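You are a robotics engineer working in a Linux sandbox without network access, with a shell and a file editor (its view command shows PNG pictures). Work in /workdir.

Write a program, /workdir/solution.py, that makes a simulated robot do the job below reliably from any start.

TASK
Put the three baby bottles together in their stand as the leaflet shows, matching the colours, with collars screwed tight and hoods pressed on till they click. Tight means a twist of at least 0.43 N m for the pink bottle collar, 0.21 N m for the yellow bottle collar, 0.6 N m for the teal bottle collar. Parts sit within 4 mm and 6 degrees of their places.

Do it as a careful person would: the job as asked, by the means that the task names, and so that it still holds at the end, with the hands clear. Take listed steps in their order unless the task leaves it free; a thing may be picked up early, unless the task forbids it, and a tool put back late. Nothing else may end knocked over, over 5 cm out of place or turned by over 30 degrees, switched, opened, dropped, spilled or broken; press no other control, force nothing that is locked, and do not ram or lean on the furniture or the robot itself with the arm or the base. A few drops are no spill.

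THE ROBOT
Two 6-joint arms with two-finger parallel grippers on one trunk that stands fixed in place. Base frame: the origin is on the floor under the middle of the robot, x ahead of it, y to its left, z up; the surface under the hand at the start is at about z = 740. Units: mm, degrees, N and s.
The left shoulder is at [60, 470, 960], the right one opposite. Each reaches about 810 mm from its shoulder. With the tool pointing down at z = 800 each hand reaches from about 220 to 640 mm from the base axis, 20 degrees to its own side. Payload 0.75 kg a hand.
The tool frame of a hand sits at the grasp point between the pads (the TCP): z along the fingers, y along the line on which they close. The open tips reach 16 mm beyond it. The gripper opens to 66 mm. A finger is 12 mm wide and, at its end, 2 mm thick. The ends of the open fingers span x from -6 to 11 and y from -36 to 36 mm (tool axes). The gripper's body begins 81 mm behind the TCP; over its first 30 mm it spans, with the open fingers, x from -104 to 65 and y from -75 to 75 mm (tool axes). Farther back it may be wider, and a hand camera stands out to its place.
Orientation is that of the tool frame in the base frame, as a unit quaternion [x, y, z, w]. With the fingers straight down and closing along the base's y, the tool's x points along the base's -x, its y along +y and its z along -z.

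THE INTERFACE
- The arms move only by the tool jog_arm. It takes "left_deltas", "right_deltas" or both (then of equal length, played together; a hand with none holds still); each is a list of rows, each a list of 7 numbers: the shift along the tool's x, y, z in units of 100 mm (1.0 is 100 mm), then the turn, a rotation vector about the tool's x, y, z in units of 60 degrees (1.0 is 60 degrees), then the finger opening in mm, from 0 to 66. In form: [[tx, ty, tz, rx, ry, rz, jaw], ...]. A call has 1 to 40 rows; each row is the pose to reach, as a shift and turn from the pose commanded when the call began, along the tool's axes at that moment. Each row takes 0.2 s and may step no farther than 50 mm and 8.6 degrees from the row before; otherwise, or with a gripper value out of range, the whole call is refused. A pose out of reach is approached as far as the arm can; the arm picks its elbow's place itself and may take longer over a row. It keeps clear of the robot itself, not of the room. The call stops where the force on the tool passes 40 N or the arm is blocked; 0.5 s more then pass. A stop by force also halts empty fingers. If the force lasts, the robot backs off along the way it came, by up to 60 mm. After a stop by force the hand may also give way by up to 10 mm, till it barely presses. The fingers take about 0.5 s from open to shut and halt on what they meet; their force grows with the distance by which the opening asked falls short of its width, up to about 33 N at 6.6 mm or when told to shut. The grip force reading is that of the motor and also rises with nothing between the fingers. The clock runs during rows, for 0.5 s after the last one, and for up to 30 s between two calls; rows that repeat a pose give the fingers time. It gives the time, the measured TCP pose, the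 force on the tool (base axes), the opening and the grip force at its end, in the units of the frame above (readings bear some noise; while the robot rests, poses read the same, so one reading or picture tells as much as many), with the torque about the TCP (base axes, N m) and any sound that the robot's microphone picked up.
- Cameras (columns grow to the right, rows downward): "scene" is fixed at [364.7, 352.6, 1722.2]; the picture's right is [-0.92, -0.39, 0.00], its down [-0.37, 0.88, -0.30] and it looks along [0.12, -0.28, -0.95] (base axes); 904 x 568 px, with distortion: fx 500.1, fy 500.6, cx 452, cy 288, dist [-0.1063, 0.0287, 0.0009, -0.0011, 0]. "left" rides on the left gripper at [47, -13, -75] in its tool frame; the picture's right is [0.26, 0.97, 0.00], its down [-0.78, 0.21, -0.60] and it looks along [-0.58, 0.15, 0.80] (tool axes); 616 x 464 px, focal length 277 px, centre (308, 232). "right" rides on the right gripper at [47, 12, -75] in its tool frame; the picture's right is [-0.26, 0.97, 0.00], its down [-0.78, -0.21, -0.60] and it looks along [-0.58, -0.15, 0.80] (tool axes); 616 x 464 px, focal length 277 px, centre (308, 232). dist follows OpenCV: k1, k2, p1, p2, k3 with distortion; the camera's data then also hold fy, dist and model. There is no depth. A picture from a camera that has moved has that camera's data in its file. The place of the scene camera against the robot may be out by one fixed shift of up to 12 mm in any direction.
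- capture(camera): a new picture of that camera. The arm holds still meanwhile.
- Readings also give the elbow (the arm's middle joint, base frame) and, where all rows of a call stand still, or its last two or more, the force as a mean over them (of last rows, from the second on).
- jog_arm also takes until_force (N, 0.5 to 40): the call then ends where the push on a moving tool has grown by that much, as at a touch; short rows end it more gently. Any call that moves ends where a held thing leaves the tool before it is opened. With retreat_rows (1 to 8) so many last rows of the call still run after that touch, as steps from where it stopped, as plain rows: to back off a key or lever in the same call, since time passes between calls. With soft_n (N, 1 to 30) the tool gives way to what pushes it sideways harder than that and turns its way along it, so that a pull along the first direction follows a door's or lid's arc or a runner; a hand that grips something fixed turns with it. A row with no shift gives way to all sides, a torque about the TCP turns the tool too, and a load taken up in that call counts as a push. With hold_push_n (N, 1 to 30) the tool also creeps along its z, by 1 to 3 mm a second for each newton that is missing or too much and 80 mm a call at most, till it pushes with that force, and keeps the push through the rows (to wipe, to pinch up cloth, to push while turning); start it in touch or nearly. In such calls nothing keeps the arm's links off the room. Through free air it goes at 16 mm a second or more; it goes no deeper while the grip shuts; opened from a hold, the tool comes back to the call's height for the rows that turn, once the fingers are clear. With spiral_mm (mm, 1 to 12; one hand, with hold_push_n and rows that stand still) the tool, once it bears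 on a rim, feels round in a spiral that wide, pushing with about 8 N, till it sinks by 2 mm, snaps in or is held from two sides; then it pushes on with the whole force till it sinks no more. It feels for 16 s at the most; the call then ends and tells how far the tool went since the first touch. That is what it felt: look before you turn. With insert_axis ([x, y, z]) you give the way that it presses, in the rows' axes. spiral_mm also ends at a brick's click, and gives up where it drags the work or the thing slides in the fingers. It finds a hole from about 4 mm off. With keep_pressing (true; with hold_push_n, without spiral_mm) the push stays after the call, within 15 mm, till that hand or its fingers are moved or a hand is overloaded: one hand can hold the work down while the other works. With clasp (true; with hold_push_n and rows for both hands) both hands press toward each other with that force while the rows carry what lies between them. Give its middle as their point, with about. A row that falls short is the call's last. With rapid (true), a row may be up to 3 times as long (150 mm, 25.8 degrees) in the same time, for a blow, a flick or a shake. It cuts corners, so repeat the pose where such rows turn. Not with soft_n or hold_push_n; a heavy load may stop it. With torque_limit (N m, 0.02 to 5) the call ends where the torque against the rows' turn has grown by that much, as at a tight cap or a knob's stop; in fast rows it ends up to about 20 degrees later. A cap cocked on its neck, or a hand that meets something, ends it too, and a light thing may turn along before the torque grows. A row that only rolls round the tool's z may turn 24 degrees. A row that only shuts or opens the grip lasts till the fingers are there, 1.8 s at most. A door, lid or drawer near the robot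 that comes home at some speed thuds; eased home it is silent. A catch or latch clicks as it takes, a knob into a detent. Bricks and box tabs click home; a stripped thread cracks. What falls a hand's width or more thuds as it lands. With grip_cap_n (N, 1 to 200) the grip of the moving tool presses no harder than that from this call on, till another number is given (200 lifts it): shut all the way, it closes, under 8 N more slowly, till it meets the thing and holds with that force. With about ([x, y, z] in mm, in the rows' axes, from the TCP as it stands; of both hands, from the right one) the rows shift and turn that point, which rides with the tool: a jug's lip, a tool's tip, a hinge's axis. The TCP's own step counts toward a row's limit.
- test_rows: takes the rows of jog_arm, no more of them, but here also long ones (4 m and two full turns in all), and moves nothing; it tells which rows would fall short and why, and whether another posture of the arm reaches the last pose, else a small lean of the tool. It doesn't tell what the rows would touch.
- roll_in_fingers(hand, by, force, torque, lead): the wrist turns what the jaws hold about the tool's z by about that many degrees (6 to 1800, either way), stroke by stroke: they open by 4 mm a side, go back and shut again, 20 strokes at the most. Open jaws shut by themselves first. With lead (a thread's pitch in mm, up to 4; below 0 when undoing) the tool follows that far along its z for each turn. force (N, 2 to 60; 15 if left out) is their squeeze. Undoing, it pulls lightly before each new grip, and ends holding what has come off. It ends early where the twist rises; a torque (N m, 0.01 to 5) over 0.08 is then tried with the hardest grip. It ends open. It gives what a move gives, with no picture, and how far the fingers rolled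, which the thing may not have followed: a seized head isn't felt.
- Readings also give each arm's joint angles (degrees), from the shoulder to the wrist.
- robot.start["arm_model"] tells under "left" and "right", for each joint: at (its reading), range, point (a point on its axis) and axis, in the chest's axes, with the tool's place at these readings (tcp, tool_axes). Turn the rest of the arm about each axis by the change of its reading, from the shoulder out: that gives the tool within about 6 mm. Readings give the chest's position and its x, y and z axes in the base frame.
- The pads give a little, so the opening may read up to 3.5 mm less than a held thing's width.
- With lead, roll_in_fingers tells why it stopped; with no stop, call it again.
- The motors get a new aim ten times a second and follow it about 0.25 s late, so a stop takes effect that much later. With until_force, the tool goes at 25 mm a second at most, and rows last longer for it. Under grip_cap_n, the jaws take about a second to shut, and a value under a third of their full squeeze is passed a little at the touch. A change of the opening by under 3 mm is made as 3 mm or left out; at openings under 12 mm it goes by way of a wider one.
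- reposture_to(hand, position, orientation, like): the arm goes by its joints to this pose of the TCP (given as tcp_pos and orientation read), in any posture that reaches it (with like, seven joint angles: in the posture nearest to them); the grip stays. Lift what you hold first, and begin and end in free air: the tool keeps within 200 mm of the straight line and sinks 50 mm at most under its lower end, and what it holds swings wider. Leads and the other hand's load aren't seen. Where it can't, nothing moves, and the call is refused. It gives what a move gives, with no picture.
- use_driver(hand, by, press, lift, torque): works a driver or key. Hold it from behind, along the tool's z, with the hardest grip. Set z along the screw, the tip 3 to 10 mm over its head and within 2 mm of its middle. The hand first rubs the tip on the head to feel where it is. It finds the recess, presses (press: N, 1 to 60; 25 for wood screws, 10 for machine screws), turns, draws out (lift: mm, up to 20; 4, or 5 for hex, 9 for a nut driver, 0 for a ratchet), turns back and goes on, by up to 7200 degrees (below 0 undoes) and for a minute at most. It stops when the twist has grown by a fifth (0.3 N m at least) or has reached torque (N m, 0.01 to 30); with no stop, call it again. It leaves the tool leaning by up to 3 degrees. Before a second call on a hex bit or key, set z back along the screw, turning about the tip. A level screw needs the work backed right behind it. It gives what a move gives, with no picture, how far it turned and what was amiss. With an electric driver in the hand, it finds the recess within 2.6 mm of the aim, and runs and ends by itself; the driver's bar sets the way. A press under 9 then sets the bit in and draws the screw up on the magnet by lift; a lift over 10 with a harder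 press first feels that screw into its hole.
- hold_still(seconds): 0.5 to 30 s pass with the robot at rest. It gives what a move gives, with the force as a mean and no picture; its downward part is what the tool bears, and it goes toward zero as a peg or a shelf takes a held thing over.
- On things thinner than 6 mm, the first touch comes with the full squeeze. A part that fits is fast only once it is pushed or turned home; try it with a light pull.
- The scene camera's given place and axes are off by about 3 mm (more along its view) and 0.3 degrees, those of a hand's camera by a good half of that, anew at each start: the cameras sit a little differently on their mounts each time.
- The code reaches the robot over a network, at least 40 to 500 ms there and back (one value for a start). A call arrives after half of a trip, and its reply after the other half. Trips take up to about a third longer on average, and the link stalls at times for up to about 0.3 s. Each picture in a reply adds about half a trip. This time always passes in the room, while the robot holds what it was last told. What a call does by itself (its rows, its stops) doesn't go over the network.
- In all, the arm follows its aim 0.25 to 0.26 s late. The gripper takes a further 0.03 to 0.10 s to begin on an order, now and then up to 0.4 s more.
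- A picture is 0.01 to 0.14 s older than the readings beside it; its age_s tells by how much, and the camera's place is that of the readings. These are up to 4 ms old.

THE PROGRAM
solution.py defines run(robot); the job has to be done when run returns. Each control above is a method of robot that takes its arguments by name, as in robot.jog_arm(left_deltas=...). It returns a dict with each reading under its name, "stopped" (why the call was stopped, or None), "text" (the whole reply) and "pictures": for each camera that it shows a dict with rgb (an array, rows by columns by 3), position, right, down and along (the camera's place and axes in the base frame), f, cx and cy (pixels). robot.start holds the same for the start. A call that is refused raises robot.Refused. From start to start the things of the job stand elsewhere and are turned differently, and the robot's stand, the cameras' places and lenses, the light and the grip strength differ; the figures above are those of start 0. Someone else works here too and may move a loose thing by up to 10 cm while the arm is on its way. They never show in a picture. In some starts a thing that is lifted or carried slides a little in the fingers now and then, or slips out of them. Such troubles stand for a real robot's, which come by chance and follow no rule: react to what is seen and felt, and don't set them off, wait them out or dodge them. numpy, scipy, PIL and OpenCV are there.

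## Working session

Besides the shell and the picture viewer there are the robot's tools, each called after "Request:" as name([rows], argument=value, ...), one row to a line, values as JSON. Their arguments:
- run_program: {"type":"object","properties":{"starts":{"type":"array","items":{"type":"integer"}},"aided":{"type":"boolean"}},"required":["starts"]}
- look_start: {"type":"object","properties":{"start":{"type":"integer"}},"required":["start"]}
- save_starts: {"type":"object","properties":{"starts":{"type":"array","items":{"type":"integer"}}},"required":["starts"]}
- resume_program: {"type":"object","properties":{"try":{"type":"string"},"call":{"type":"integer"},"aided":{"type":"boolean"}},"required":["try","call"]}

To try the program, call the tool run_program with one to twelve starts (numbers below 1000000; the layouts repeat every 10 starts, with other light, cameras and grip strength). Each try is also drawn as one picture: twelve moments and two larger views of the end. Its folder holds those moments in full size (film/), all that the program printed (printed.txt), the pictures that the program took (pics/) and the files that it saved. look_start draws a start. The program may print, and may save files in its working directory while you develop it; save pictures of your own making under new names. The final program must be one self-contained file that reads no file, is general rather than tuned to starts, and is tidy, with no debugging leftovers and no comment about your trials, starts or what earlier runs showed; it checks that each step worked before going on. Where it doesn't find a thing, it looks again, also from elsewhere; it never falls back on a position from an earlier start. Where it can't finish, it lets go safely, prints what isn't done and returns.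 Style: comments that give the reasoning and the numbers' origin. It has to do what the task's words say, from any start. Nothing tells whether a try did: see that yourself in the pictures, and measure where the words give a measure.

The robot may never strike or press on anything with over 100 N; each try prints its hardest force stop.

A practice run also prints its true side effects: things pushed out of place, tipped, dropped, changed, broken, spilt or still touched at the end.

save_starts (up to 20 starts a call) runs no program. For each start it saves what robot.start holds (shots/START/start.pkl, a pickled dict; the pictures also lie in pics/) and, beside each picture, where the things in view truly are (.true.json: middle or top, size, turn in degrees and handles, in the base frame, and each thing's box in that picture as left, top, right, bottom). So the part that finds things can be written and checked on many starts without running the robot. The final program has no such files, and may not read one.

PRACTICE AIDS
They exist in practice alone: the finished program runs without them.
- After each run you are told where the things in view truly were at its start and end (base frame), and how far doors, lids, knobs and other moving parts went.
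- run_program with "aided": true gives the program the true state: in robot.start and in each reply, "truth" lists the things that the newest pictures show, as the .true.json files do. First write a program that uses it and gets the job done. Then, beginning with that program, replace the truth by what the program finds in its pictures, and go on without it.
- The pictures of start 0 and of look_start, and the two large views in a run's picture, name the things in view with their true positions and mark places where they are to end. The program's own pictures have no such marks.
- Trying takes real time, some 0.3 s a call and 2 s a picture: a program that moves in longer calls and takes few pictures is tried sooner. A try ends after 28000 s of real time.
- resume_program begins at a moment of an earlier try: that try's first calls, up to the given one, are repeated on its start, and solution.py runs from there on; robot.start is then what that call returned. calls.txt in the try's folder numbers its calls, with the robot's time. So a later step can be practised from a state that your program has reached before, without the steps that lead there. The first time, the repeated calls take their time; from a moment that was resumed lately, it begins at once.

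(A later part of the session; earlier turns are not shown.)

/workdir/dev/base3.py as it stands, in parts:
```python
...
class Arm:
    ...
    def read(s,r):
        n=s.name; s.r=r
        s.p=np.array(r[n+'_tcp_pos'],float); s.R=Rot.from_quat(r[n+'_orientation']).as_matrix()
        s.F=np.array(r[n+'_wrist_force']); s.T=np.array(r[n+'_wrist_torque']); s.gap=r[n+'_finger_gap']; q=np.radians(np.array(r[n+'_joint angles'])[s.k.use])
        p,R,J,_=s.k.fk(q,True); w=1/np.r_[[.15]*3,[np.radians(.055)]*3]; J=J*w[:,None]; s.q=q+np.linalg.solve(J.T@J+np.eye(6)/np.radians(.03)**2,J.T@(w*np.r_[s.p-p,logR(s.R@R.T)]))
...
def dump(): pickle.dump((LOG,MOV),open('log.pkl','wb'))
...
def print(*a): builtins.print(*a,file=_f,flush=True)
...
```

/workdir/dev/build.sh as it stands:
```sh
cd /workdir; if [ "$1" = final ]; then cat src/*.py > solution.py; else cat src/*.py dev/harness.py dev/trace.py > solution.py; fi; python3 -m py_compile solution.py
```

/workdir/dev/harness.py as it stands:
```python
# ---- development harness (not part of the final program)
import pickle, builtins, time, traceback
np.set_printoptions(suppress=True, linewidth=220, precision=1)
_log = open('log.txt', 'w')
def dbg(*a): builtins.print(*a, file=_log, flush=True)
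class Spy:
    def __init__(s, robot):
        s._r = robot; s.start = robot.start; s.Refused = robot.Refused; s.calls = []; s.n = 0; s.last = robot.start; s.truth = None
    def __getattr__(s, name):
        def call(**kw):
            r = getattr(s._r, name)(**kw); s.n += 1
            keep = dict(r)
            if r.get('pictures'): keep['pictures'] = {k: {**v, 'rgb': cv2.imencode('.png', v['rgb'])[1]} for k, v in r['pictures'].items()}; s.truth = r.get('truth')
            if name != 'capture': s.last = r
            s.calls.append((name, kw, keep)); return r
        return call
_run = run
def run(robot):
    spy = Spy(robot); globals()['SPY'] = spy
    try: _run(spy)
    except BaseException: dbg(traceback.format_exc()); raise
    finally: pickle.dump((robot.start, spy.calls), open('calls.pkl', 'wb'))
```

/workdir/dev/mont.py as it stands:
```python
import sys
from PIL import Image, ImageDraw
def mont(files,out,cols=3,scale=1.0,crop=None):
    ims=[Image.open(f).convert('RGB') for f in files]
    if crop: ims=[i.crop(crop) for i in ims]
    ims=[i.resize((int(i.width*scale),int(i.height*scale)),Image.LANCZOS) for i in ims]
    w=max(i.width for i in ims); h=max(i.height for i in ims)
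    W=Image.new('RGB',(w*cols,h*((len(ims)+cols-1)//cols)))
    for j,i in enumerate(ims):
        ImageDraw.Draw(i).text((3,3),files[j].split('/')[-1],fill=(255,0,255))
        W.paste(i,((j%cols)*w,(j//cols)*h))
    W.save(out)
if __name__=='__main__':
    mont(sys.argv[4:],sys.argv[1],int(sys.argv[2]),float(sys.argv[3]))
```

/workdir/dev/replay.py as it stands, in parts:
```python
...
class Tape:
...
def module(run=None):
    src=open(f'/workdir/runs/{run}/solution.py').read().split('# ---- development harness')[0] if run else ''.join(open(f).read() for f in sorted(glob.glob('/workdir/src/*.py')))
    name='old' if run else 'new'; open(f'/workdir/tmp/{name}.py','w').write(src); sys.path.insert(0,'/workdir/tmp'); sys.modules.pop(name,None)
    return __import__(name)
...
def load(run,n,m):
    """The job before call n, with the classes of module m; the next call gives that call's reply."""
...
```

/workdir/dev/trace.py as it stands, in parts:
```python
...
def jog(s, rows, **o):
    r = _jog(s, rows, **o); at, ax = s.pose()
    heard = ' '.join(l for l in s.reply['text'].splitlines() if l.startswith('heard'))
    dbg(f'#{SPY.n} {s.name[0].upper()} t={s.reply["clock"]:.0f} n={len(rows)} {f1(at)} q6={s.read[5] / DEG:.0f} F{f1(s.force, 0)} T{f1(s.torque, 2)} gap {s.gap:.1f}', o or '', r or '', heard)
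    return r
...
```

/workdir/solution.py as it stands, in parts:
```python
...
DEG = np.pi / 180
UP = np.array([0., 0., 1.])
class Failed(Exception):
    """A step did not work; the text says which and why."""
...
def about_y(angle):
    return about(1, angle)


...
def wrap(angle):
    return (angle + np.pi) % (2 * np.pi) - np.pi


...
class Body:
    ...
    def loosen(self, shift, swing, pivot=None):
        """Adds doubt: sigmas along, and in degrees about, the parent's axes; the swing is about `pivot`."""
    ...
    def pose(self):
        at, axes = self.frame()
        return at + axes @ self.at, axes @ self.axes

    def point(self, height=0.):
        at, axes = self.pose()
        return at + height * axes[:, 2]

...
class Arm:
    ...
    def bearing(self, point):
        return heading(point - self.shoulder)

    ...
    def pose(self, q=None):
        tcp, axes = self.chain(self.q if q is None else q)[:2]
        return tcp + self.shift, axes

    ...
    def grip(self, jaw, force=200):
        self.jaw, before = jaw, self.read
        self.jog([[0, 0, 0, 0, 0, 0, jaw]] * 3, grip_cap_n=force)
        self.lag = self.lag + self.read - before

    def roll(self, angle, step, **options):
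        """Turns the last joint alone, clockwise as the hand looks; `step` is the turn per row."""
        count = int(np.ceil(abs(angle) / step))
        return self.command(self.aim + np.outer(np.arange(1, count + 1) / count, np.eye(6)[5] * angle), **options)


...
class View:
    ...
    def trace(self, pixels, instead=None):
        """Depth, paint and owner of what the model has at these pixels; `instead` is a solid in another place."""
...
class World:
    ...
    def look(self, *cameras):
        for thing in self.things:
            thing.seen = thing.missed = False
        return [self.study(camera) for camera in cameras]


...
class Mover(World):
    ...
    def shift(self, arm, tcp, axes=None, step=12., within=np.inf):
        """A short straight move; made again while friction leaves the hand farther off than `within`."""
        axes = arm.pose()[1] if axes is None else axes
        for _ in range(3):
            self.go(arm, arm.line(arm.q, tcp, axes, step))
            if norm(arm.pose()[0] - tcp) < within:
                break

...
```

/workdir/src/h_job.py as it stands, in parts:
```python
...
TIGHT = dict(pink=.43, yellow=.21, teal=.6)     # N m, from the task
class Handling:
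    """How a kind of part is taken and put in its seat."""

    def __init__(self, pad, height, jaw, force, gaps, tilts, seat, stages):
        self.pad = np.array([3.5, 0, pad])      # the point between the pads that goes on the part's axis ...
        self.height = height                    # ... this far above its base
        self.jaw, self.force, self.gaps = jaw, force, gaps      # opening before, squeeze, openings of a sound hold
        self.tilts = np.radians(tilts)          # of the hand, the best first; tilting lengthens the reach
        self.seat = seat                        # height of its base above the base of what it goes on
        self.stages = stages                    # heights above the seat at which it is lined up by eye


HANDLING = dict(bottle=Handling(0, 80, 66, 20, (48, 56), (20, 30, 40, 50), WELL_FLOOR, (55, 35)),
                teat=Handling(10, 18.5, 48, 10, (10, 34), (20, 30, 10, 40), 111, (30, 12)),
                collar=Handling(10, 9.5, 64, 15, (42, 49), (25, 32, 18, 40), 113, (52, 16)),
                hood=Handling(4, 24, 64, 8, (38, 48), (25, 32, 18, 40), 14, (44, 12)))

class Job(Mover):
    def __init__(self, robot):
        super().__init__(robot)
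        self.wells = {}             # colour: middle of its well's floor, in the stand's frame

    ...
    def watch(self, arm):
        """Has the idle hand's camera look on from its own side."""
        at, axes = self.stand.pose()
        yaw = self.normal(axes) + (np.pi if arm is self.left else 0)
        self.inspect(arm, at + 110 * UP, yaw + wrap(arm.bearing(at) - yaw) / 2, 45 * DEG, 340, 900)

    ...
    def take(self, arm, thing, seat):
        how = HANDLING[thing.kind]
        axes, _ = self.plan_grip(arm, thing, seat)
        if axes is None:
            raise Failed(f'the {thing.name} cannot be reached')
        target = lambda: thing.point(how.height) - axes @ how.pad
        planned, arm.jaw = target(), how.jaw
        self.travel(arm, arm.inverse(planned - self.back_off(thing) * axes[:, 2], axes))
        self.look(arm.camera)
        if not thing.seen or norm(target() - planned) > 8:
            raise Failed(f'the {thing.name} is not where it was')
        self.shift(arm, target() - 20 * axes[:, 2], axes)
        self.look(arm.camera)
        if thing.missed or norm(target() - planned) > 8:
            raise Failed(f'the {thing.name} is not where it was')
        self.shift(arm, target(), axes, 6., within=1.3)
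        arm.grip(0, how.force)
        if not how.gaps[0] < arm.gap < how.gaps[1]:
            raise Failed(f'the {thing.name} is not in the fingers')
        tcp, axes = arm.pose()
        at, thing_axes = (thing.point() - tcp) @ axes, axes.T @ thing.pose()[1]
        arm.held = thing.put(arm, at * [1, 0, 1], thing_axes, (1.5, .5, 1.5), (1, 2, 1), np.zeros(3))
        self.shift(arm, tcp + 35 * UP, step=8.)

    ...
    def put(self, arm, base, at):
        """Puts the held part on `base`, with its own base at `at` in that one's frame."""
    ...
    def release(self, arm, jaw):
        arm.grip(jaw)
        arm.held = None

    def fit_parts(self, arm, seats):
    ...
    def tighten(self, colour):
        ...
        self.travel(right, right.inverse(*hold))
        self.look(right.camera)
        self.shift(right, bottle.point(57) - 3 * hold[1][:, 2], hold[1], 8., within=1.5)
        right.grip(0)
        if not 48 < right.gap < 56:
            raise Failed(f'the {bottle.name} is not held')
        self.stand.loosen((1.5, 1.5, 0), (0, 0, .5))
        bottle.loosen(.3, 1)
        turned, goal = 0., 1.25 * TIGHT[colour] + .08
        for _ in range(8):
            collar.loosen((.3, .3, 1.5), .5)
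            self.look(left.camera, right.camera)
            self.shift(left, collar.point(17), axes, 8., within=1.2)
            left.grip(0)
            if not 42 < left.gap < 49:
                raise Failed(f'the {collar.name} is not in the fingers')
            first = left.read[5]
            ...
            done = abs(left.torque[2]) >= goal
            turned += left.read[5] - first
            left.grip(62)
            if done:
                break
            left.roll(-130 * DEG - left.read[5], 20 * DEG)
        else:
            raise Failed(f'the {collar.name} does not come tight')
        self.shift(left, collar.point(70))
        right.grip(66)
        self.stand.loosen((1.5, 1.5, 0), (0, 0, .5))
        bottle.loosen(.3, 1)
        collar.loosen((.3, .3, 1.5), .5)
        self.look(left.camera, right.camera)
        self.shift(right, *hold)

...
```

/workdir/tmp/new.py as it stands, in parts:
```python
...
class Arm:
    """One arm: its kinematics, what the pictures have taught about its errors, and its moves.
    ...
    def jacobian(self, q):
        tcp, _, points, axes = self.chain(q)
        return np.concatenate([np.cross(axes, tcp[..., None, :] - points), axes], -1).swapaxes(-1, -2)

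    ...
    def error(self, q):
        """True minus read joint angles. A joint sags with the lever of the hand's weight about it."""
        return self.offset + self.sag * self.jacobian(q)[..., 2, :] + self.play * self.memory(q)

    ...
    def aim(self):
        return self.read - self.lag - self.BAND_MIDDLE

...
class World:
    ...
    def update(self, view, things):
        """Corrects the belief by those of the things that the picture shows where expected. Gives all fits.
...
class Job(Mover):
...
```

```bash
cd /workdir && grep -v truth runs/010_start0/log.txt | paste - - | sed 's/  */ /g' | sed -E 's/ t [0-9.]+ at//; s/gf [0-9.]+//' | cut -c1-170 | sed -n '1,50p'
```

```text
l back q6 75.0 [382.2 1.5 877.1] F [-0.2 0.2 1.5] T [10 2 0] gap 65.9  	 right T [-0.2, 0.05, -0.03] [-2.7, -3.0, 5.1]
l grip [383. 2.7 877.1] F [ 3.1 -1.9 7.3] T [37 16 -2] gap 44.9  	l turn q6 -83.5 t 150.6 at [380.6 1.5 875.6] F [-2.9 4.7 0.5] T [35 15 9] gap 44.9 gf 33.2 
 right T [-0.32, 0.03, 0.0] [-2.7, -5.4, 6.0]	l grip [380.9 1.7 875.6] F [-1.5 0.8 0.1] T [-12 0 1] gap 60.1  
l back q6 75.2 [380.9 0.7 875.8] F [-5.4 8.5 0.1] T [-5 -4 1] gap 60.1  	 right T [-0.18, 0.03, -0.04] [-2.0, -3.4, 5.5]
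l grip [380.8 1.8 875.9] F [-3.5 3.5 4.4] T [21 0 1] gap 46.0  	l turn q6 -83.6 t 160.9 at [383.5 3.5 874.8] F [-5.5 9.4 0.4] T [9 1 8] gap 46.0 gf 32.9 
 right T [-0.11, 0.13, -0.12] [-3.1, -3.6, 5.8]	l grip [383.8 3.7 874.8] F [-0.1 0.7 -0.7] T [-11 0 2] gap 59.8  
l back q6 75.0 [382.2 1.7 874.3] F [-6.3 9.4 -0.3] T [-17 -9 -2] gap 59.8  	 right T [0.04, 0.01, -0.06] [-2.5, -4.0, 4.4]
l grip [382.2 1.9 874.2] F [-1. 3.2 3.2] T [16 -6 -4] gap 46.4  	l turn q6 -83.7 t 171.1 at [382.7 2.4 873.4] F [0.4 1.6 0.1] T [24 12 4] gap 46.4 gf 32.8 
 right T [-0.34, 0.06, -0.13] [-1.6, -4.0, 6.3]	l grip [382.4 2.2 873.4] F [-1.7 2.2 1. ] T [16 3 3] gap 60.5  
l back q6 75.3 [381.9 1.1 875.1] F [ 3.6 -2.9 1.3] T [13 6 -2] gap 60.5  	 right T [0.06, -0.02, -0.04] [-2.4, -4.2, 3.4]
l grip [381.3 1.8 872.7] F [-3.3 4.8 0.5] T [-4 7 1] gap 45.1  	l turn q6 -83.9 t 181.8 at [382. 3.3 871.3] F [-1.4 4.3 -0.2] T [31 7 4] gap 45.1 gf 32.5 
 right T [-0.2, 0.01, -0.07] [-1.0, -4.1, 6.2]	l grip [382.2 2.2 871.2] F [ 2.4 -2.9 -0.8] T [16 5 2] gap 60.1  
l back q6 75.0 [382. 2. 871.2] F [-2.6 3.5 0.4] T [ 7 -2 -1] gap 60.1  	 right T [0.15, -0.03, -0.05] [-2.4, -3.2, 2.8]
l grip [381.8 2.1 871.3] F [-4. 5.2 -0.7] T [-7 7 -5] gap 45.8  	l turn q6 -3.7 t 190.3 at [382.2 2.6 870.4] F [ 1. -2. 3.8] T [-17 -6 -8] gap 45.8 gf 33.2 stopped in row
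 right T [0.25, -0.14, 0.05] [0.6, 0.8, -2.1]	l grip [382.4 2.8 870.4] F [ 1.9 -4.2 -0.1] T [-7 7 -1] gap 59.6  
l back q6 56.4 [382.1 2.8 870.5] F [ 2.3 -3.3 0. ] T [-5 -4 -1] gap 59.6  	 right T [-0.16, 0.06, -0.02] [0.9, 1.0, 0.6]
l grip [382.1 2.8 870.6] F [-1.2 0.8 1.2] T [-11 -17 1] gap 45.8  	l tight q6 54.6 t 196.2 at [382.2 2.9 870.5] F [-0.6 2.1 -1.1] T [ -1 -16 8] gap 45.8 gf 33.6 
 right T [0.0, -0.02, -0.13] [0.3, 1.5, -2.2]	l tight q6 51.5 [382.3 2.9 870.6] F [0.4 1.2 0. ] T [-13 -15 7] gap 45.8  
 right T [0.02, -0.06, -0.07] [-0.4, 2.3, 2.5]	l tight q6 48.7 [382.3 2.8 870.6] F [ 1.9 -3.1 3.3] T [-5 9 7] gap 45.8  
 right T [0.05, -0.03, -0.13] [0.1, 1.8, -3.4]	l tight q6 46.1 [382.3 2.9 870.5] F [-2.4 3.2 -0.2] T [ -7 -19 30] gap 45.8  
 right T [-0.05, -0.08, -0.3] [-0.5, 1.9, 0.8]	l tight q6 43.3 [382.3 2.9 870.5] F [ 1. -2.9 1.6] T [-10 7 36] gap 45.8  
 right T [0.1, -0.12, -0.26] [-0.4, 1.4, -2.4]	l tight q6 41.1 [382.3 2.9 870.5] F [ 1.5 -3.1 0.8] T [-9 13 52] gap 45.8  
 right T [0.09, -0.15, -0.45] [0.1, 1.8, -2.2]	l tight q6 38.5 [382.3 2.9 870.5] F [ 3.6 -6.1 2.5] T [ 1 17 57] gap 45.8  
 right T [0.07, -0.14, -0.49] [0.7, 2.0, -3.1]	l tight q6 34.2 [382.4 2.9 870.6] F [ 1.6 -3.6 2.6] T [-15 -4 27] gap 45.6  
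 right T [0.29, 0.01, -0.19] [0.3, 1.7, -3.6]	l tight q6 32.3 [382.7 2.8 870.5] F [ 1.9 -4.1 2.7] T [ 12 -13 50] gap 45.6  
 right T [0.01, 0.05, -0.46] [-0.1, 0.3, -3.0]	l tight q6 29.7 [382.8 2.4 870.6] F [ 3.7 -5.9 1.6] T [-1 15 70] gap 45.6  
 right T [0.07, -0.09, -0.58] [0.1, 2.8, -1.4]	l tight q6 25.7 [382.8 2.8 870.6] F [-0.8 1.2 0.5] T [ -6 -17 43] gap 45.4  
 right T [-0.23, 0.11, -0.4] [-0.8, 2.0, 1.6]	l tight q6 23.9 [382.8 2.7 870.6] F [ 2.7 -5.4 1.5] T [-11 4 71] gap 45.4  
 right T [-0.02, 0.12, -0.66] [0.4, 2.4, -0.7]	l tight q6 21.4 [383.1 2.6 870.6] F [ 3.7 -6.3 2.1] T [ 2 10 83] gap 45.4  
 right T [-0.02, -0.04, -0.73] [-0.5, 2.8, -0.5]	l tight q6 18.9 [383.1 2.5 870.7] F [-0.6 -0.5 1.6] T [ -2 -9 100] gap 45.1  
 right T [-0.14, -0.05, -0.86] [0.3, 3.4, -0.9]	l tight q6 13.3 [382.5 2.1 870.5] F [ 9.1 -12.9 4.9] T [-16 2 17] gap 45.1  
 right T [0.26, 0.02, -0.18] [0.5, 1.5, -3.4]	l tight q6 11.7 [381.7 2.6 870.4] F [ 1.2 -2.9 2.7] T [-6 1 67] gap 45.1  
 right T [0.09, -0.07, -0.56] [0.4, 1.7, -2.3]	l tight q6 9.2 [381.7 2.5 870.4] F [ 1.1 -4.5 1.7] T [-5 8 73] gap 45.1  
 right T [0.14, -0.11, -0.66] [0.8, 3.5, -2.2]	l tight q6 6.3 [381.7 2.4 870.5] F [ 0.5 -3.5 2.4] T [-6 7 80] gap 45.1  
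 right T [0.13, -0.14, -0.68] [0.9, 3.5, -3.2]	l tight q6 3.2 [381.6 2.1 870.4] F [ 0.2 -3.6 2.9] T [-4 7 82] gap 45.1  
 right T [0.13, -0.17, -0.73] [0.0, 3.9, -3.3]	l tight q6 0.8 [381.2 1.7 870.3] F [-1.1 -1.4 0.6] T [ 3 3 94] gap 44.9  
 right T [0.1, -0.15, -0.87] [0.4, 5.2, -1.7]	l tight q6 -3.5 [379.8 0.7 870.6] F [-2.3 0.4 0.5] T [-8 1 57] gap 44.9  
 right T [0.04, -0.03, -0.46] [0.1, 3.8, -0.2]	l tight q6 -6.5 [379.2 0. 870.7] F [-6.3 5.9 -0.3] T [-46 -5 68] gap 44.9  
 right T [-0.18, 0.07, -0.7] [0.3, 4.4, 2.4]	l tight q6 -8.2 [378.8 -0.1 871.2] F [-2.7 0.2 0.7] T [-20 -2 96] gap 44.9  
 right T [0.06, -0.19, -0.84] [-0.4, 2.4, -0.7]	l tight q6 -11.2 [379.1 -0.3 871.1] F [ 2.5 -8.6 3.4] T [12 32 97] gap 44.9  
 right T [-0.12, -0.08, -0.95] [-1.3, 2.0, -2.0]	l tight q6 -15.6 [378.6 -0.4 871.8] F [-9.5 9.9 -1. ] T [-34 -16 54] gap 45.1  
 right T [-0.33, 0.24, -0.56] [-0.7, 2.3, 3.0]	l tight q6 -17.6 [378.7 -0.9 872. ] F [ 1.6 -7.9 2.4] T [18 12 88] gap 44.9  
 right T [-0.07, -0.09, -0.8] [0.3, 1.5, -0.4]	l tight q6 -19.8 [378.3 -0.8 871.9] F [-7.6 4.6 0. ] T [-14 -15 115] gap 45.1  
 right T [-0.07, -0.07, -0.98] [-0.4, 5.2, -0.1]	l tight q6 -24.2 [376.6 -2.2 872. ] F [-2.3 -2.6 -0.4] T [-11 18 79] gap 45.1  
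 right T [-0.32, 0.08, -0.85] [-1.6, 4.0, 2.3]	l tight q6 -27.0 [375.5 -2.8 872. ] F [-6.7 3.5 0. ] T [-28 14 68] gap 45.1  
 right T [-0.36, 0.07, -0.69] [-1.1, 4.3, 2.8]	l tight q6 -28.8 [375.6 -3. 872.1] F [-8.7 5.5 0.4] T [-28 8 101] gap 45.1  
 right T [-0.21, -0.08, -0.95] [0.0, 5.0, 2.6]	
```

```bash
cd /workdir && python3 - <<'E'
p='src/h_job.py'; s=open(p).read()
s=s.replace("at + 110 * UP, yaw + wrap(arm.bearing(at) - yaw) / 2, 45 * DEG, 340, 900)","at + 140 * UP, yaw + wrap(arm.bearing(at) - yaw) / 2, 45 * DEG, 340, 900)")
s=s.replace("""        at, thing_axes = (thing.point() - tcp) @ axes, axes.T @ thing.pose()[1]
        arm.held = thing.put(arm, at * [1, 0, 1], thing_axes, (1.5, .5, 1.5), (1, 2, 1), np.zeros(3))
""","""        at, lean = (thing.point() - tcp) @ axes, thing.pose()[1][:, 2] @ axes
        arm.held = thing.put(arm, at * [1, 0, 1], about_y(np.arctan2(lean[0], lean[2])), (1.5, .5, 1.5), (1, 2, 1),
                             np.zeros(3))
        thing.shape.squash[1] = min((arm.gap + 1.3) / how.width, 1)      # the pads give by 1.3 mm
""")
s=s.replace("""    def __init__(self, pad, height, jaw, force, gaps, tilts, seat, stages):""","""    def __init__(self, pad, height, width, jaw, force, gaps, tilts, seat, stages):""")
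s=s.replace("""        self.height = height                    # ... this far above its base
""","""        self.height, self.width = height, width # ... this far above its base, where it is so wide
""")
s=s.replace("Handling(0, 80, 66,","Handling(0, 80, 54, 66,").replace("Handling(10, 18.5, 48,","Handling(10, 18.5, 25.2, 48,").replace("Handling(10, 9.5, 64,","Handling(10, 9.5, 47.4, 64,").replace("Handling(4, 24, 64,","Handling(4, 24, 45.2, 64,")
s=s.replace("""        arm.grip(jaw)
        arm.held = None
""","""        arm.grip(jaw)
        arm.held.shape.squash[1], arm.held = 1, None
""")
a=s.index("        turned, goal = 0."); b=s.index("        self.shift(left, collar.point(70))")
s=s[:a]+'''        goal, peak, wary = 1.2 * TIGHT[colour] + .08, 0., 0
        for _ in range(8):
            self.look(left.camera, right.camera)
            self.shift(left, collar.point(17), axes, 8., within=1.2)
            left.grip(0)
            if not 42 < left.gap < 49:
                raise Failed(f'the {collar.name} is not in the fingers')
            while left.read[5] < 148 * DEG and peak < goal:
                if wary:
                    left.roll(1.5 * DEG, 1.5 * DEG)
                    wary = 10 if left.torque[2] > .15 else wary - 1
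                elif left.roll(min(152 * DEG - left.read[5], 190 * DEG), 5 * DEG, torque_limit=.12):
                    wary = 10
                peak = max(peak, left.torque[2])
            left.grip(62)
            collar.loosen((.3, .3, 1.5), .5)
            if peak >= goal:
                break
            left.roll(-130 * DEG - left.read[5], 20 * DEG)
        else:
            raise Failed(f'the {collar.name} does not come tight')
'''+s[b:]
open(p,'w').write(s)
p='dev/trace.py'; s=open(p).read()
s=s.replace("o or '', r or '', heard)","o or '', r or '', heard, 'RTz %.2f' % s.reply['right_wrist_torque'][2] if s.name == 'left' and 48 < s.reply['right_finger_gap'] < 56 else '')")
open(p,'w').write(s)
E
sh dev/build.sh; echo "TIGHT['yellow']=.75" >> solution.py
```

```text
(no output)
```

Request:
run_program(starts=[0], aided=true)

```text
start 0: the program ran to its end; ended at 162 s after 82 calls; force stops 0; side effects: feeder yellow is still touched; picture: runs/016_start0/film.png
truly, at the start (base frame, mm): wooden bottle stand middle [478.0, 73.0, 758.0], turned -101.0 degrees; pink baby bottle middle [553.0, 382.0, 804.0], turned -97.0 degrees; bottle teat middle [458.0, 309.0, 766.0], turned -97.0 degrees; yellow baby bottle middle [637.0, 372.0, 804.0], turned -72.0 degrees; bottle teat middle [543.0, 299.0, 766.0], turned -97.0 degrees; teal baby bottle middle [468.0, 392.0, 804.0], turned -47.0 degrees; bottle teat middle [627.0, 289.0, 766.0], turned -97.0 degrees; pink bottle collar middle [605.0, -228.0, 755.0], turned -110.0 degrees; pink bottle hood middle [418.0, -244.0, 766.0], turned -110.0 degrees; yellow bottle collar middle [445.0, -169.0, 755.0], turned -110.0 degrees; yellow bottle hood middle [497.0, -274.0, 766.0],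 turned -110.0 degrees; teal bottle collar middle [525.0, -199.0, 755.0], turned -110.0 degrees; teal bottle hood middle [577.0, -303.0, 766.0], turned -110.0 degrees; drying tray middle [548.0, 342.0, 747.0], turned -97.0 degrees; drying tray middle [511.0, -236.0, 747.0], turned -110.0 degrees
truly, at the end (base frame, mm): wooden bottle stand middle [350.0, 88.0, 758.0], turned -11.0 degrees; pink baby bottle middle [264.0, 104.0, 805.0], turned -147.0 degrees; bottle teat middle [458.0, 309.0, 766.0], turned -97.0 degrees; yellow baby bottle middle [635.0, 372.0, 833.0], turned -72.0 degrees; bottle teat middle [543.0, 299.0, 766.0], turned -97.0 degrees; teal baby bottle middle [428.0, 83.0, 821.0], turned -84.0 degrees; bottle teat middle [627.0, 289.0, 766.0], turned -97.0 degrees; pink bottle collar middle [605.0, -228.0, 755.0], turned -110.0 degrees; pink bottle hood middle [418.0, -244.0, 766.0], turned -110.0 degrees; yellow bottle collar middle [445.0, -169.0, 755.0], turned -110.0 degrees; yellow bottle hood middle [497.0, -274.0, 766.0], turned -110.0 degrees; teal bottle collar middle [525.0, -199.0, 755.0], turned -110.0 degrees; teal bottle hood middle [577.0, -303.0, 766.0], turned -110.0 degrees; drying tray middle [548.0, 342.0, 747.0], turned -97.0 degrees; drying tray middle [511.0, -236.0, 747.0], turned -110.0 degrees
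Not done: the left arm has no clear way
```

```bash
cd /workdir && cat > dev/lg.sh <<'E'
# lg.sh run from to : the log between two call numbers
awk -v a=$2 -v b=$3 '{ if ($1 ~ /^#/) n=substr($1,2)+0; if (n>=a && n<=b) print }' /workdir/runs/$1/log.txt | sed -E 's/ (tr|fi):(1\.00|\.[6-9][0-9])( |$)/ /g; s/ (tr|fi):(1\.00|\.[6-9][0-9])( |$)/ /g; s/ [a-z]+:[.0-9]+![0-9]?[0-9]\/[0-9]+//g; s/\{.grip_cap_n.: ([0-9]+)\}/cap\1/; s/ +/ /g' | cut -c1-${4:-220}
E
sh dev/lg.sh 016_start0 32 82; python3 dev/mont.py tmp/a.png 3 .85 runs/016_start0/ov/0{49,50,51,52,53,60}.jpg 2>&1 | tail -1; ls runs/016_start0/ov | tr '\n' ' '
```

```text
#32 L t=87 n=12 (445.4,396.9,905.3) q6=0 F(-0,0,3) T(-0.03,0.20,0.03) gap 65.9 
#33 look left 0.3s tb:.91(2.6,0.8,0.1) te:.94 te:.89 te:.92 pb:.83
#34 L t=90 n=7 (466.6,393.8,843.9) q6=0 F(-7,2,2) T(-0.02,0.17,0.07) gap 65.9 
#35 look left 0.4s tb:.80(2.6,0.7,0.1) te:.95 te:.91
#36 L t=92 n=5 (473.8,391.8,826.1) q6=-2 F(-6,3,1) T(0.03,0.20,0.03) gap 65.9 
#37 L t=94 n=3 (475.0,390.5,826.8) q6=-1 F(-7,2,1) T(0.04,-0.14,-0.03) gap 52.9 cap20 
#38 L t=96 n=6 (475.2,389.8,862.2) q6=-1 F(0,0,-5) T(-0.02,-0.13,-0.05) gap 52.9 
== put left stand teal bottle #38
#39 L t=100 n=18 (441.4,71.5,879.4) q6=-0 F(-5,6,0) T(0.11,0.15,-0.03) gap 52.9 
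#40 look left 0.4s tb:.69(1.1,0.1,-0.2)<1.8/1> st:1.00(1.2,0.2,0.0) pc:.94
#41 look right 0.4s st:.93(1.2,0.2,0.0) tb:.76(1.2,0.1,-0.1)<1.7/1> te:.98
#42 L t=102 n=4 (441.3,68.4,862.1) q6=0 F(2,-2,3) T(0.15,0.06,-0.03) gap 52.9 
#43 look left 0.3s tb:.69(1.1,0.6,-0.5) st:1.00(1.2,0.3,0.0) pc:.93
#44 look right 0.3s st:.92(1.2,0.3,0.0) tb:.77(1.1,0.6,-0.5) te:.99
#45 L t=107 n=13 (443.3,68.3,832.4) q6=-0 F(-0,3,11) T(0.16,0.24,-0.01) gap 48.3 
#46 L t=109 n=3 (443.2,68.3,832.2) q6=-0 F(-1,1,0) T(0.04,0.00,0.04) gap 65.9 cap200 
#47 L t=112 n=8 (443.2,68.7,900.9) q6=-0 F(-0,0,-5) T(-0.11,-0.12,0.01) gap 65.9 
#48 look left 0.8s(9.6,-11.3,-16.0)<0.0/18>(1.2,0.3,0.0) pc:.95 yc:1.00 th:.87
#49 look right 0.5s st:.91(1.2,0.3,0.0) tb:.92(9.5,-4.2,-13.0)<5.1/18> te:.99 te:.98
== take left pink bottle pink bottle #49
#50 L t=117 n=17 (528.2,387.2,905.3) q6=-0 F(10,-2,-2) T(0.08,0.15,-0.07) gap 65.9 
#51 look left 0.3s pb:.87(1.9,0.3,0.0) te:.98 te:.93 yb:.82
#52 L t=120 n=7 (548.6,385.2,845.7) q6=-1 F(-8,2,2) T(-0.01,0.16,0.03) gap 65.9 
#53 look left 0.2s pb:.79(1.8,0.2,0.1) te:.90
#54 L t=122 n=5 (557.5,381.8,826.3) q6=-0 F(-7,1,1) T(0.02,0.21,0.01) gap 65.9 
#55 L t=124 n=3 (559.1,380.9,826.9) q6=0 F(-6,2,3) T(-0.06,0.20,0.05) gap 52.9 cap20 
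#56 L t=126 n=6 (559.2,380.3,859.2) q6=0 F(-0,-0,-5) T(0.00,-0.19,-0.01) gap 52.9 
== put left stand pink bottle #56
#57 L t=130 n=21 (269.0,104.2,880.8) q6=-1 F(5,-7,-2) T(0.10,0.11,0.02) gap 52.9 
#58 look left 0.3s pb:.71(1.4,1.0,0.6) st:1.00(1.1,0.2,0.0) ph:.90(9.4,-4.2,-13.0)<5.0/18>
#59 look right 0.4s st:.93(1.1,0.3,0.0) pb:.88(1.5,1.2,0.5) tb:.90(7.1,8.0,-8.8)<15.6/18> te:.99 te:.98 yb:.94 te:.76
#60 L t=133 n=5 (267.2,102.4,860.6) q6=-0 F(1,-1,4) T(0.15,0.06,-0.04) gap 52.9 
#61 L t=134 n=2 (266.2,101.8,861.4) q6=1 F(-2,2,-4) T(-0.11,-0.12,-0.02) gap 52.9 
#62 look left 0.3s pb:.71(0.9,0.6,1.3) st:.68(1.1,0.3,0.0) ph:.94(7.1,8.0,-8.8)<15.6/18>
#63 look right 0.4s st:.92(1.1,0.3,0.0) pb:.87(1.0,0.6,1.2) tb:.90(4.9,5.8,-5.2)<15.8/18> te:.99 te:.98 yb:.94 te:.93
#64 L t=136 n=2 (267.2,100.5,862.4) q6=-0 F(4,-6,-3) T(0.12,0.14,0.04) gap 52.9 
#65 look left 0.3s st:.76(1.1,0.3,0.0) pb:.72(1.1,1.0,0.3) ph:.89
#66 look right 0.4s st:.93(1.1,0.4,0.0) pb:.87(1.2,1.0,0.3) tb:.90(4.2,5.0,-4.1)<15.9/18> te:1.00 te:.98 yb:.94 te:.95
#67 L t=139 n=2 (266.3,102.5,861.9) q6=0 F(3,-6,-4) T(-0.08,-0.06,-0.03) gap 52.9 
#68 look left 0.3s pb:.72(1.0,0.1,0.7) st:.99(1.1,0.4,0.0) ph:.93
#69 look right 0.3s st:.93(1.1,0.4,0.1) pb:.87(1.0,0.2,0.7) tb:.90(3.9,4.5,-3.6)<16.0/18> te:1.00 te:.98 yb:.93 te:.98
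#70 L t=143 n=13 (268.0,101.1,828.2) q6=0 F(-0,-0,5) T(0.19,0.12,0.02) gap 52.9 
#71 L t=145 n=3 (267.6,101.4,827.7) q6=0 F(-2,0,-1) T(-0.12,-0.16,-0.05) gap 65.9 cap200 
#72 L t=147 n=8 (268.6,100.8,902.5) q6=0 F(0,-0,-4) T(-0.12,-0.08,0.02) gap 65.9 
#73 look left 0.5s st:.78(1.1,0.4,0.1) pb:.81(1.2,0.4,-0.7)<1.7/0> ph:.97 yc:.98 tb:.63 yh:.99 tc:.97 th:.92 pc:.94
#74 look right 0.4s st:.95(1.1,0.4,0.1) pb:.88(1.1,0.6,-0.4) tb:.88 te:1.00 te:.96 yb:.93 te:1.00
== take left yellow bottle yellow bottle #74
#75 L t=154 n=20 (611.8,376.0,896.6) q6=-1 F(-10,2,-0) T(-0.01,0.01,0.01) gap 65.9 
#76 look left 0.3s yb:.87(2.6,-0.1,-0.2) te:.98 
#77 L t=156 n=6 (635.1,371.7,840.9) q6=-0 F(-10,2,2) T(0.11,0.15,0.03) gap 65.9 
#78 look left 0.3s yb:.80(2.4,-0.2,-0.1) te:.94 
#79 L t=158 n=4 (643.7,372.6,826.3) q6=-1 F(-11,2,1) T(-0.05,-0.09,-0.01) gap 65.9 
#80 L t=159 n=2 (643.7,371.8,826.2) q6=-1 F(-7,2,1) T(-0.05,-0.15,0.02) gap 65.9 
#81 L t=161 n=3 (642.5,371.9,825.9) q6=-1 F(-9,2,1) T(-0.05,-0.04,0.00) gap 53.1 cap20 
#82 L t=162 n=6 (640.5,371.5,854.4) q6=-1 F(-1,-0,-5) T(0.05,-0.13,-0.01) gap 53.1 
== put left stand yellow bottle #82
!! FAILED put the left arm has no clear way
FileNotFoundError: [Errno 2] No such file or directory: 'runs/016_start0/ov/050.jpg'
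003.jpg 005.jpg 007.jpg 009.jpg 012.jpg 014.jpg 016.jpg 019.jpg 029.jpg 030.jpg 033.jpg 035.jpg 040.jpg 041.jpg 043.jpg 044.jpg 048.jpg 049.jpg 051.jpg 053.jpg 058.jpg 059.jpg 062.jpg 063.jpg 065.jpg 066.jpg 068.jpg 069.jpg 073.jpg 074.jpg 076.jpg 078.jpg 
```

```bash
cd /workdir && python3 dev/mont.py tmp/a.png 2 1 runs/016_start0/ov/0{43,44,48,49}.jpg; python3 - <<'E'
import pickle,numpy as np
st,calls=pickle.load(open('/workdir/runs/016_start0/calls.pkl','rb'))
for n in (42,43,44,45,46,47,48):
    nm,k,r=calls[n-1]
    print(n,nm,[ (t['name'][:6],t['centre'],t['tilt']) for t in r['truth'] if 'teal baby' in t['name'] or 'stand' in t['name']], r['text'].split('\n')[0][:200])
E
```

```text
42 jog_arm [('wooden', [350.0, 88.0, 758.0], 0), ('teal b', [437.0, 71.0, 840.0], 1)] clock: 102.3
43 capture [('wooden', [350.0, 88.0, 758.0], 0), ('teal b', [437.0, 71.0, 840.0], 1)] taken
44 capture [('wooden', [350.0, 88.0, 758.0], 0), ('teal b', [437.0, 71.0, 840.0], 1)] taken
45 jog_arm [('wooden', [350.0, 88.0, 758.0], 0), ('teal b', [430.0, 80.0, 824.0], 13)] clock: 107.0
46 jog_arm [('wooden', [350.0, 88.0, 758.0], 0), ('teal b', [428.0, 83.0, 821.0], 18)] clock: 109.3
47 jog_arm [('wooden', [350.0, 88.0, 758.0], 0), ('teal b', [428.0, 83.0, 821.0], 18)] clock: 111.5
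48 capture [('wooden', [350.0, 88.0, 758.0], 0), ('teal b', [428.0, 83.0, 821.0], 18)] taken
```

View /workdir/tmp/a.png

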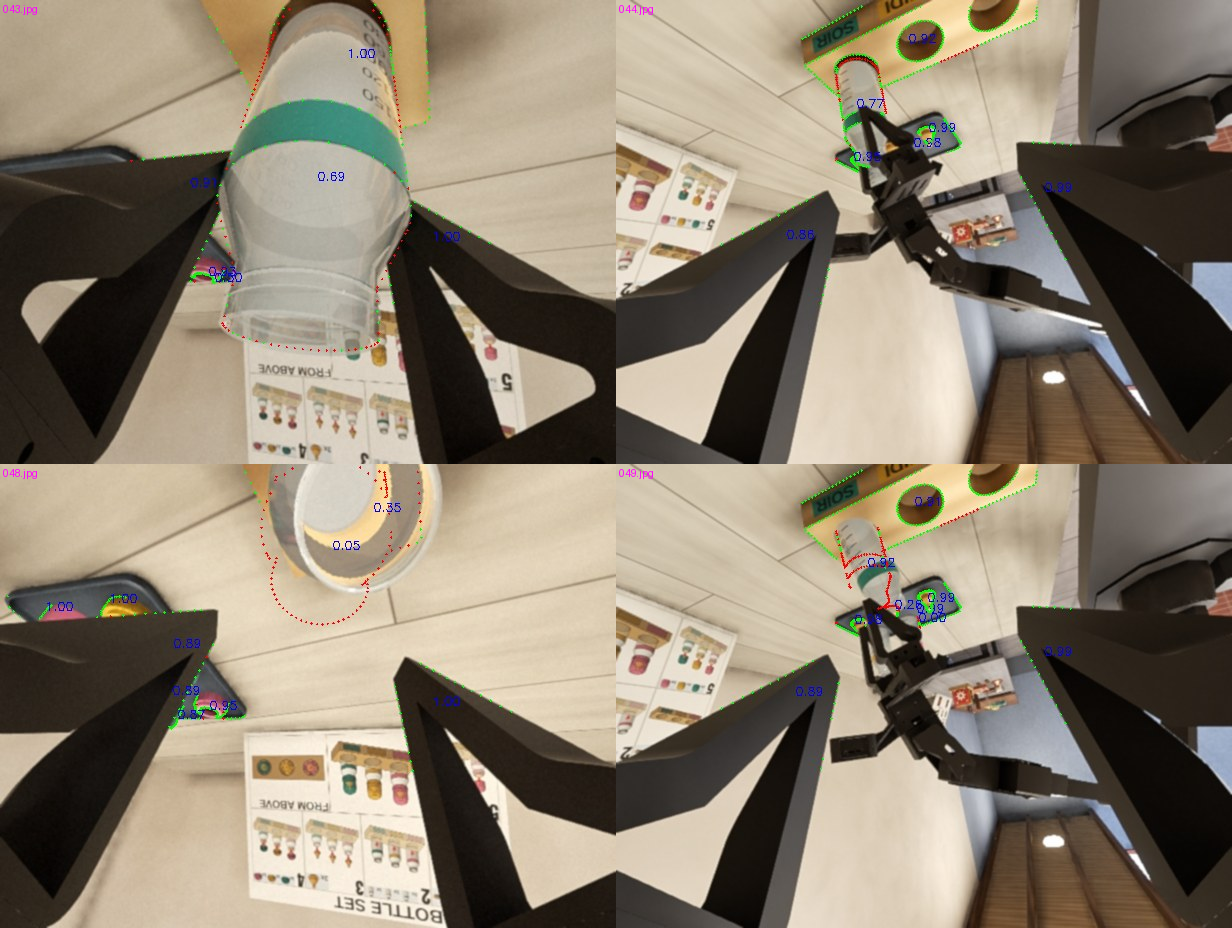

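```bash
cd /workdir && export OMP_NUM_THREADS=1 && cat > dev/moves.py <<'E'
import sys; sys.path.insert(0,'/workdir/dev')
from replay import *
def collect(run):
    path=f'/workdir/runs/{run}/moves.pkl'
    if os.path.exists(path): return pickle.load(open(path,'rb'))
    m=module(run); tape=Tape(run); job=m.Job(tape); out=[]; cmd=m.Arm.command; fol=m.Arm.follow
    def command(s,aims,**o):
        d=dict(n=tape.n+1,arm=s.name,before=s.read.copy(),aim0=s.aim.copy(),aims=aims.copy(),lag=s.lag.copy(),want=getattr(s,'want',None),held=s.held and s.held.kind); s.want=None
        r=cmd(s,aims,**o); d.update(after=s.read.copy(),stopped=r,tau=s.jacobian(s.read).T@np.r_[s.force,s.torque*1000],J=s.jacobian(s.read)); out.append(d); return r
    def follow(s,path,free=True):
        s.want=(path[-1]-s.error(path[-1])) if len(path)<36 and free else None
        return fol(s,path,free)
    m.Arm.command=command; m.Arm.follow=follow
    try: job.run()
    except (Stop,m.Failed): pass
    pickle.dump(out,open(path,'wb')); return out
if __name__=='__main__':
    D=np.pi/180
    for run in sys.argv[1:]:
        for d in collect(run):
            if d['want'] is not None and len(d['aims'])<9 and d['arm']=='left':
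                e=d['after']-d['want']; print(d['n'],'step',(d['want']-d['before'])/D,'err',e/D,'mm',(d['J']@e)[:3].round(1),'tau',(d['tau']/1000).round(1))
E
python3 dev/moves.py 015_start0 | sed 's/  */ /g' | head -48
```

```text
20 step [ 0.18 4.32 1.45 -0.09 -6.41 -0.15] err [-0.24 0.65 -0.32 0.04 0.4 -0.24] mm [-2.4 -0.6 -4.2] tau [-0.1 -1.1 -0.8 0. -0. 0. ]
21 step [ 0.24 -0.65 0.32 -0.04 -0.4 0.24] err [ 0.23 0.13 0.57 -0.59 -0.6 0.56] mm [-1.4 1.4 -3.7] tau [ 0.2 0. -3. 0.1 -2.2 0. ]
22 step [-0.23 -0.13 -0.57 0.59 0.6 -0.56] err [-0.08 0.15 -0.21 0.39 0.02 -0.34] mm [ 0.9 -0.1 -0.3] tau [ 0.2 2.2 1.4 -0. 0.1 -0. ]
27 step [-0. -5.7 -1.24 -0.04 6.94 0.07] err [-0.03 -0.51 0.37 0.07 -0.22 -0.55] mm [-0.2 0.4 2.3] tau [ 0. 1.8 1.2 -0. 0. -0. ]
34 step [ -0.11 10.71 -0.76 0.98 -10.03 -0.86] err [ 0.01 0.17 0.05 -0.49 -0.18 0.06] mm [-0.3 -0.7 -1.3] tau [-0.1 -0.1 2.3 -0. 1.4 0. ]
36 step [ 0.01 3.41 -0.89 0.49 -2.52 -0.05] err [-0.01 -0. -0.11 -0.07 0.12 0.26] mm [ 0.3 -0.2 0.4] tau [ 0.4 0.1 2.1 0.1 1.2 -0. ]
38 step [ 0. -4.6 -1.63 -0.12 6.22 0.13] err [ 0.01 0.11 -0.16 0.29 -0. -0.35] mm [1. 0.5 0.1] tau [0. 1.8 1.4 0. 0.2 0. ]
42 step [ 0.18 0.98 2.02 -0.46 -4.34 0.04] err [ 0.03 0.23 0.13 -0.14 -0.02 -0.14] mm [-0.8 0.7 -2.9] tau [-0.4 -1.6 -1.4 -0. -0.4 0.1]
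43 step [-0.03 -0.23 -0.13 0.14 0.02 0.14] err [ 0.01 0.22 -0.1 0.07 0.15 0.47] mm [-0. 0.4 -1.7] tau [ 0.4 2.6 1.8 0.1 0.3 -0. ]
44 step [-0.01 -0.22 0.1 -0.07 -0.15 -0.47] err [ 0.01 0.24 -0.18 -0.25 0.07 0.06] mm [-0.1 -0.6 -1.4] tau [ 0.2 0.4 -2.5 0.1 -1.7 -0. ]
49 step [ 0. -6.14 -4.46 -0.13 10.59 0.18] err [-0.02 -0.08 0.23 -0.02 -0.2 0.08] mm [-0.5 0.1 -0.5] tau [-0.3 2.9 1.8 -0.1 0.2 0. ]
54 step [-0.15 9.53 -2.21 1.19 -7.12 -0.58] err [-0.18 -0.65 0.69 0.31 -0.31 -0.7 ] mm [-2.1 -0.6 2.2] tau [ 0.3 0.3 2.6 0. 1.6 -0. ]
56 step [ 0.17 3.68 -1.79 -0.27 -1.61 0.68] err [ 0.2 0.04 -0.2 -0.62 0.22 0.43] mm [0.5 0.4 0.4] tau [-0. 0. 2.2 -0.1 1.4 -0. ]
58 step [ 0. -3.64 -1.57 0.04 5.2 -0.05] err [ 0.04 0.43 -0.04 -0.12 0.08 0.35] mm [-0.8 0.2 -3.6] tau [-0. 2.3 1.9 -0.1 0.4 -0.1]
62 step [ 0.14 2.73 0.57 -1.68 -3.09 1.14] err [-0.04 -0.11 0.56 0.1 -0.21 -0.02] mm [-1.5 2.4 -1.8] tau [-0.6 -1.6 -1.6 -0.1 -0.4 0. ]
63 step [ 0.04 0.11 -0.56 -0.1 0.21 0.02] err [-0.06 -0. -0.03 0.06 0.09 0.06] mm [-0.3 -0.1 0.1] tau [-0.2 0.3 2.3 0. 1.2 0. ]
68 step [ 0. -8.84 -4.29 0.09 13.15 -0.1 ] err [ 0.18 -0.05 -0.1 0.21 0.16 -0.09] mm [1.6 0.7 0.8] tau [-0. 2.1 1.6 0. 0.2 0. ]
73 step [ 0. 7.97 -3.6 0.66 -5.26 0.04] err [ 0.05 0.83 -0.2 -0.25 0.27 0.44] mm [-1.6 0.1 -7.5] tau [-0.4 0.8 2.9 -0.2 2. -0.1]
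75 step [-0.06 2.04 -1.44 0.29 -1.46 -0.45] err [-0.08 -0.14 0.05 0.02 0.17 0.17] mm [-0.6 -0.6 0.9] tau [ 0. 0.6 3. -0.1 2.2 -0. ]
77 step [ 0. -2.81 -1.88 -0.04 4.67 0.06] err [-0.01 0.4 0.56 -0.16 -0.69 -0.05] mm [-1.4 -0.3 -6.8] tau [ 0.1 2.7 1.7 0. 0.3 -0. ]
81 step [ 0.54 1.88 2.03 -1.3 -4.51 0.39] err [ 0.13 0.03 0.06 -0.11 -0.2 0.32] mm [ 0.7 0.3 -0.4] tau [-0.5 -1.5 -1.4 0. -0.3 0. ]
86 step [ 0. -7.54 -4.16 -3.13 11.49 3.89] err [-0.02 0.07 -0.14 -0.1 0.4 0. ] mm [-0.5 0.4 -0.3] tau [-0.3 2.8 1.7 -0.2 0.1 -0. ]
92 step [ 0.18 7.81 -3.39 1.09 -4.06 -0.58] err [ 0.19 -0.21 0.39 -0.32 -0.14 0.66] mm [-1.1 1.6 0. ] tau [-0.3 -0.1 1.8 -0.1 1.2 -0.1]
94 step [-0.21 3.5 -2.13 0.33 -1.37 -0.67] err [-0.19 0.19 -0.08 0.08 -0.14 -0.22] mm [-0.1 -1.6 -1.1] tau [ 0.5 -0. 2.1 0.1 1.3 -0. ]
95 step [ 0.19 -0.19 0.08 -0.07 0.14 0.22] err [-0.03 0.2 -0.1 -0.11 0.15 -0.2 ] mm [-0.6 -0.2 -1.5] tau [-0.5 1.2 -1.3 -0.1 -1. 0. ]
96 step [ 0.03 -0.2 0.1 0.11 -0.15 0.2 ] err [ 0.13 0.08 0.02 -0.04 -0.22 0.47] mm [ 0.7 0.9 -0.6] tau [-0.4 0.5 -2. -0. -1.1 0. ]
98 step [ 0. -4.25 -0.42 0. 4.65 -0. ] err [ 0.05 0.08 -0.25 0.12 0.47 -0.26] mm [0.1 0.7 0. ] tau [-0.9 2.8 2.1 -0.1 0.5 0. ]
102 step [ 0.13 2.52 -0.3 -0.87 -0.55 0.32] err [-0.01 -0.08 0.25 0.18 -0.28 0.08] mm [ 0.1 0.6 -0.5] tau [-0.4 -0.2 1. -0.1 0.8 0. ]
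107 step [ 0. -4.53 -5.46 0.2 9.97 -0.29] err [ 0.02 0.18 0.06 0.34 0.42 -0.5 ] mm [-0.2 2.1 -2.2] tau [-0.1 2.5 1.8 -0.1 0.2 -0. ]
112 step [ 0.15 7.06 -4.39 1.07 -2.95 -0.39] err [ 0.05 0.54 -0.4 -0.48 0.05 0.49] mm [ 0.3 -0.8 -3.3] tau [-0.2 0.4 2.8 -0.1 2. -0. ]
114 step [-0.05 2.72 -2.05 0.46 -0.82 -0.51] err [-0.12 0.17 -0.37 0.43 0.3 -0.2 ] mm [ 0.5 -0.4 0. ] tau [ 0.5 0.3 2.4 0. 1.8 -0. ]
116 step [ 0. -3.49 -0.53 -0.04 4. 0.05] err [-0. 0.37 0.43 -0.15 -0.57 0.06] mm [-1.6 0.1 -5.7] tau [0.4 2. 1.2 0.1 0.2 0. ]
```

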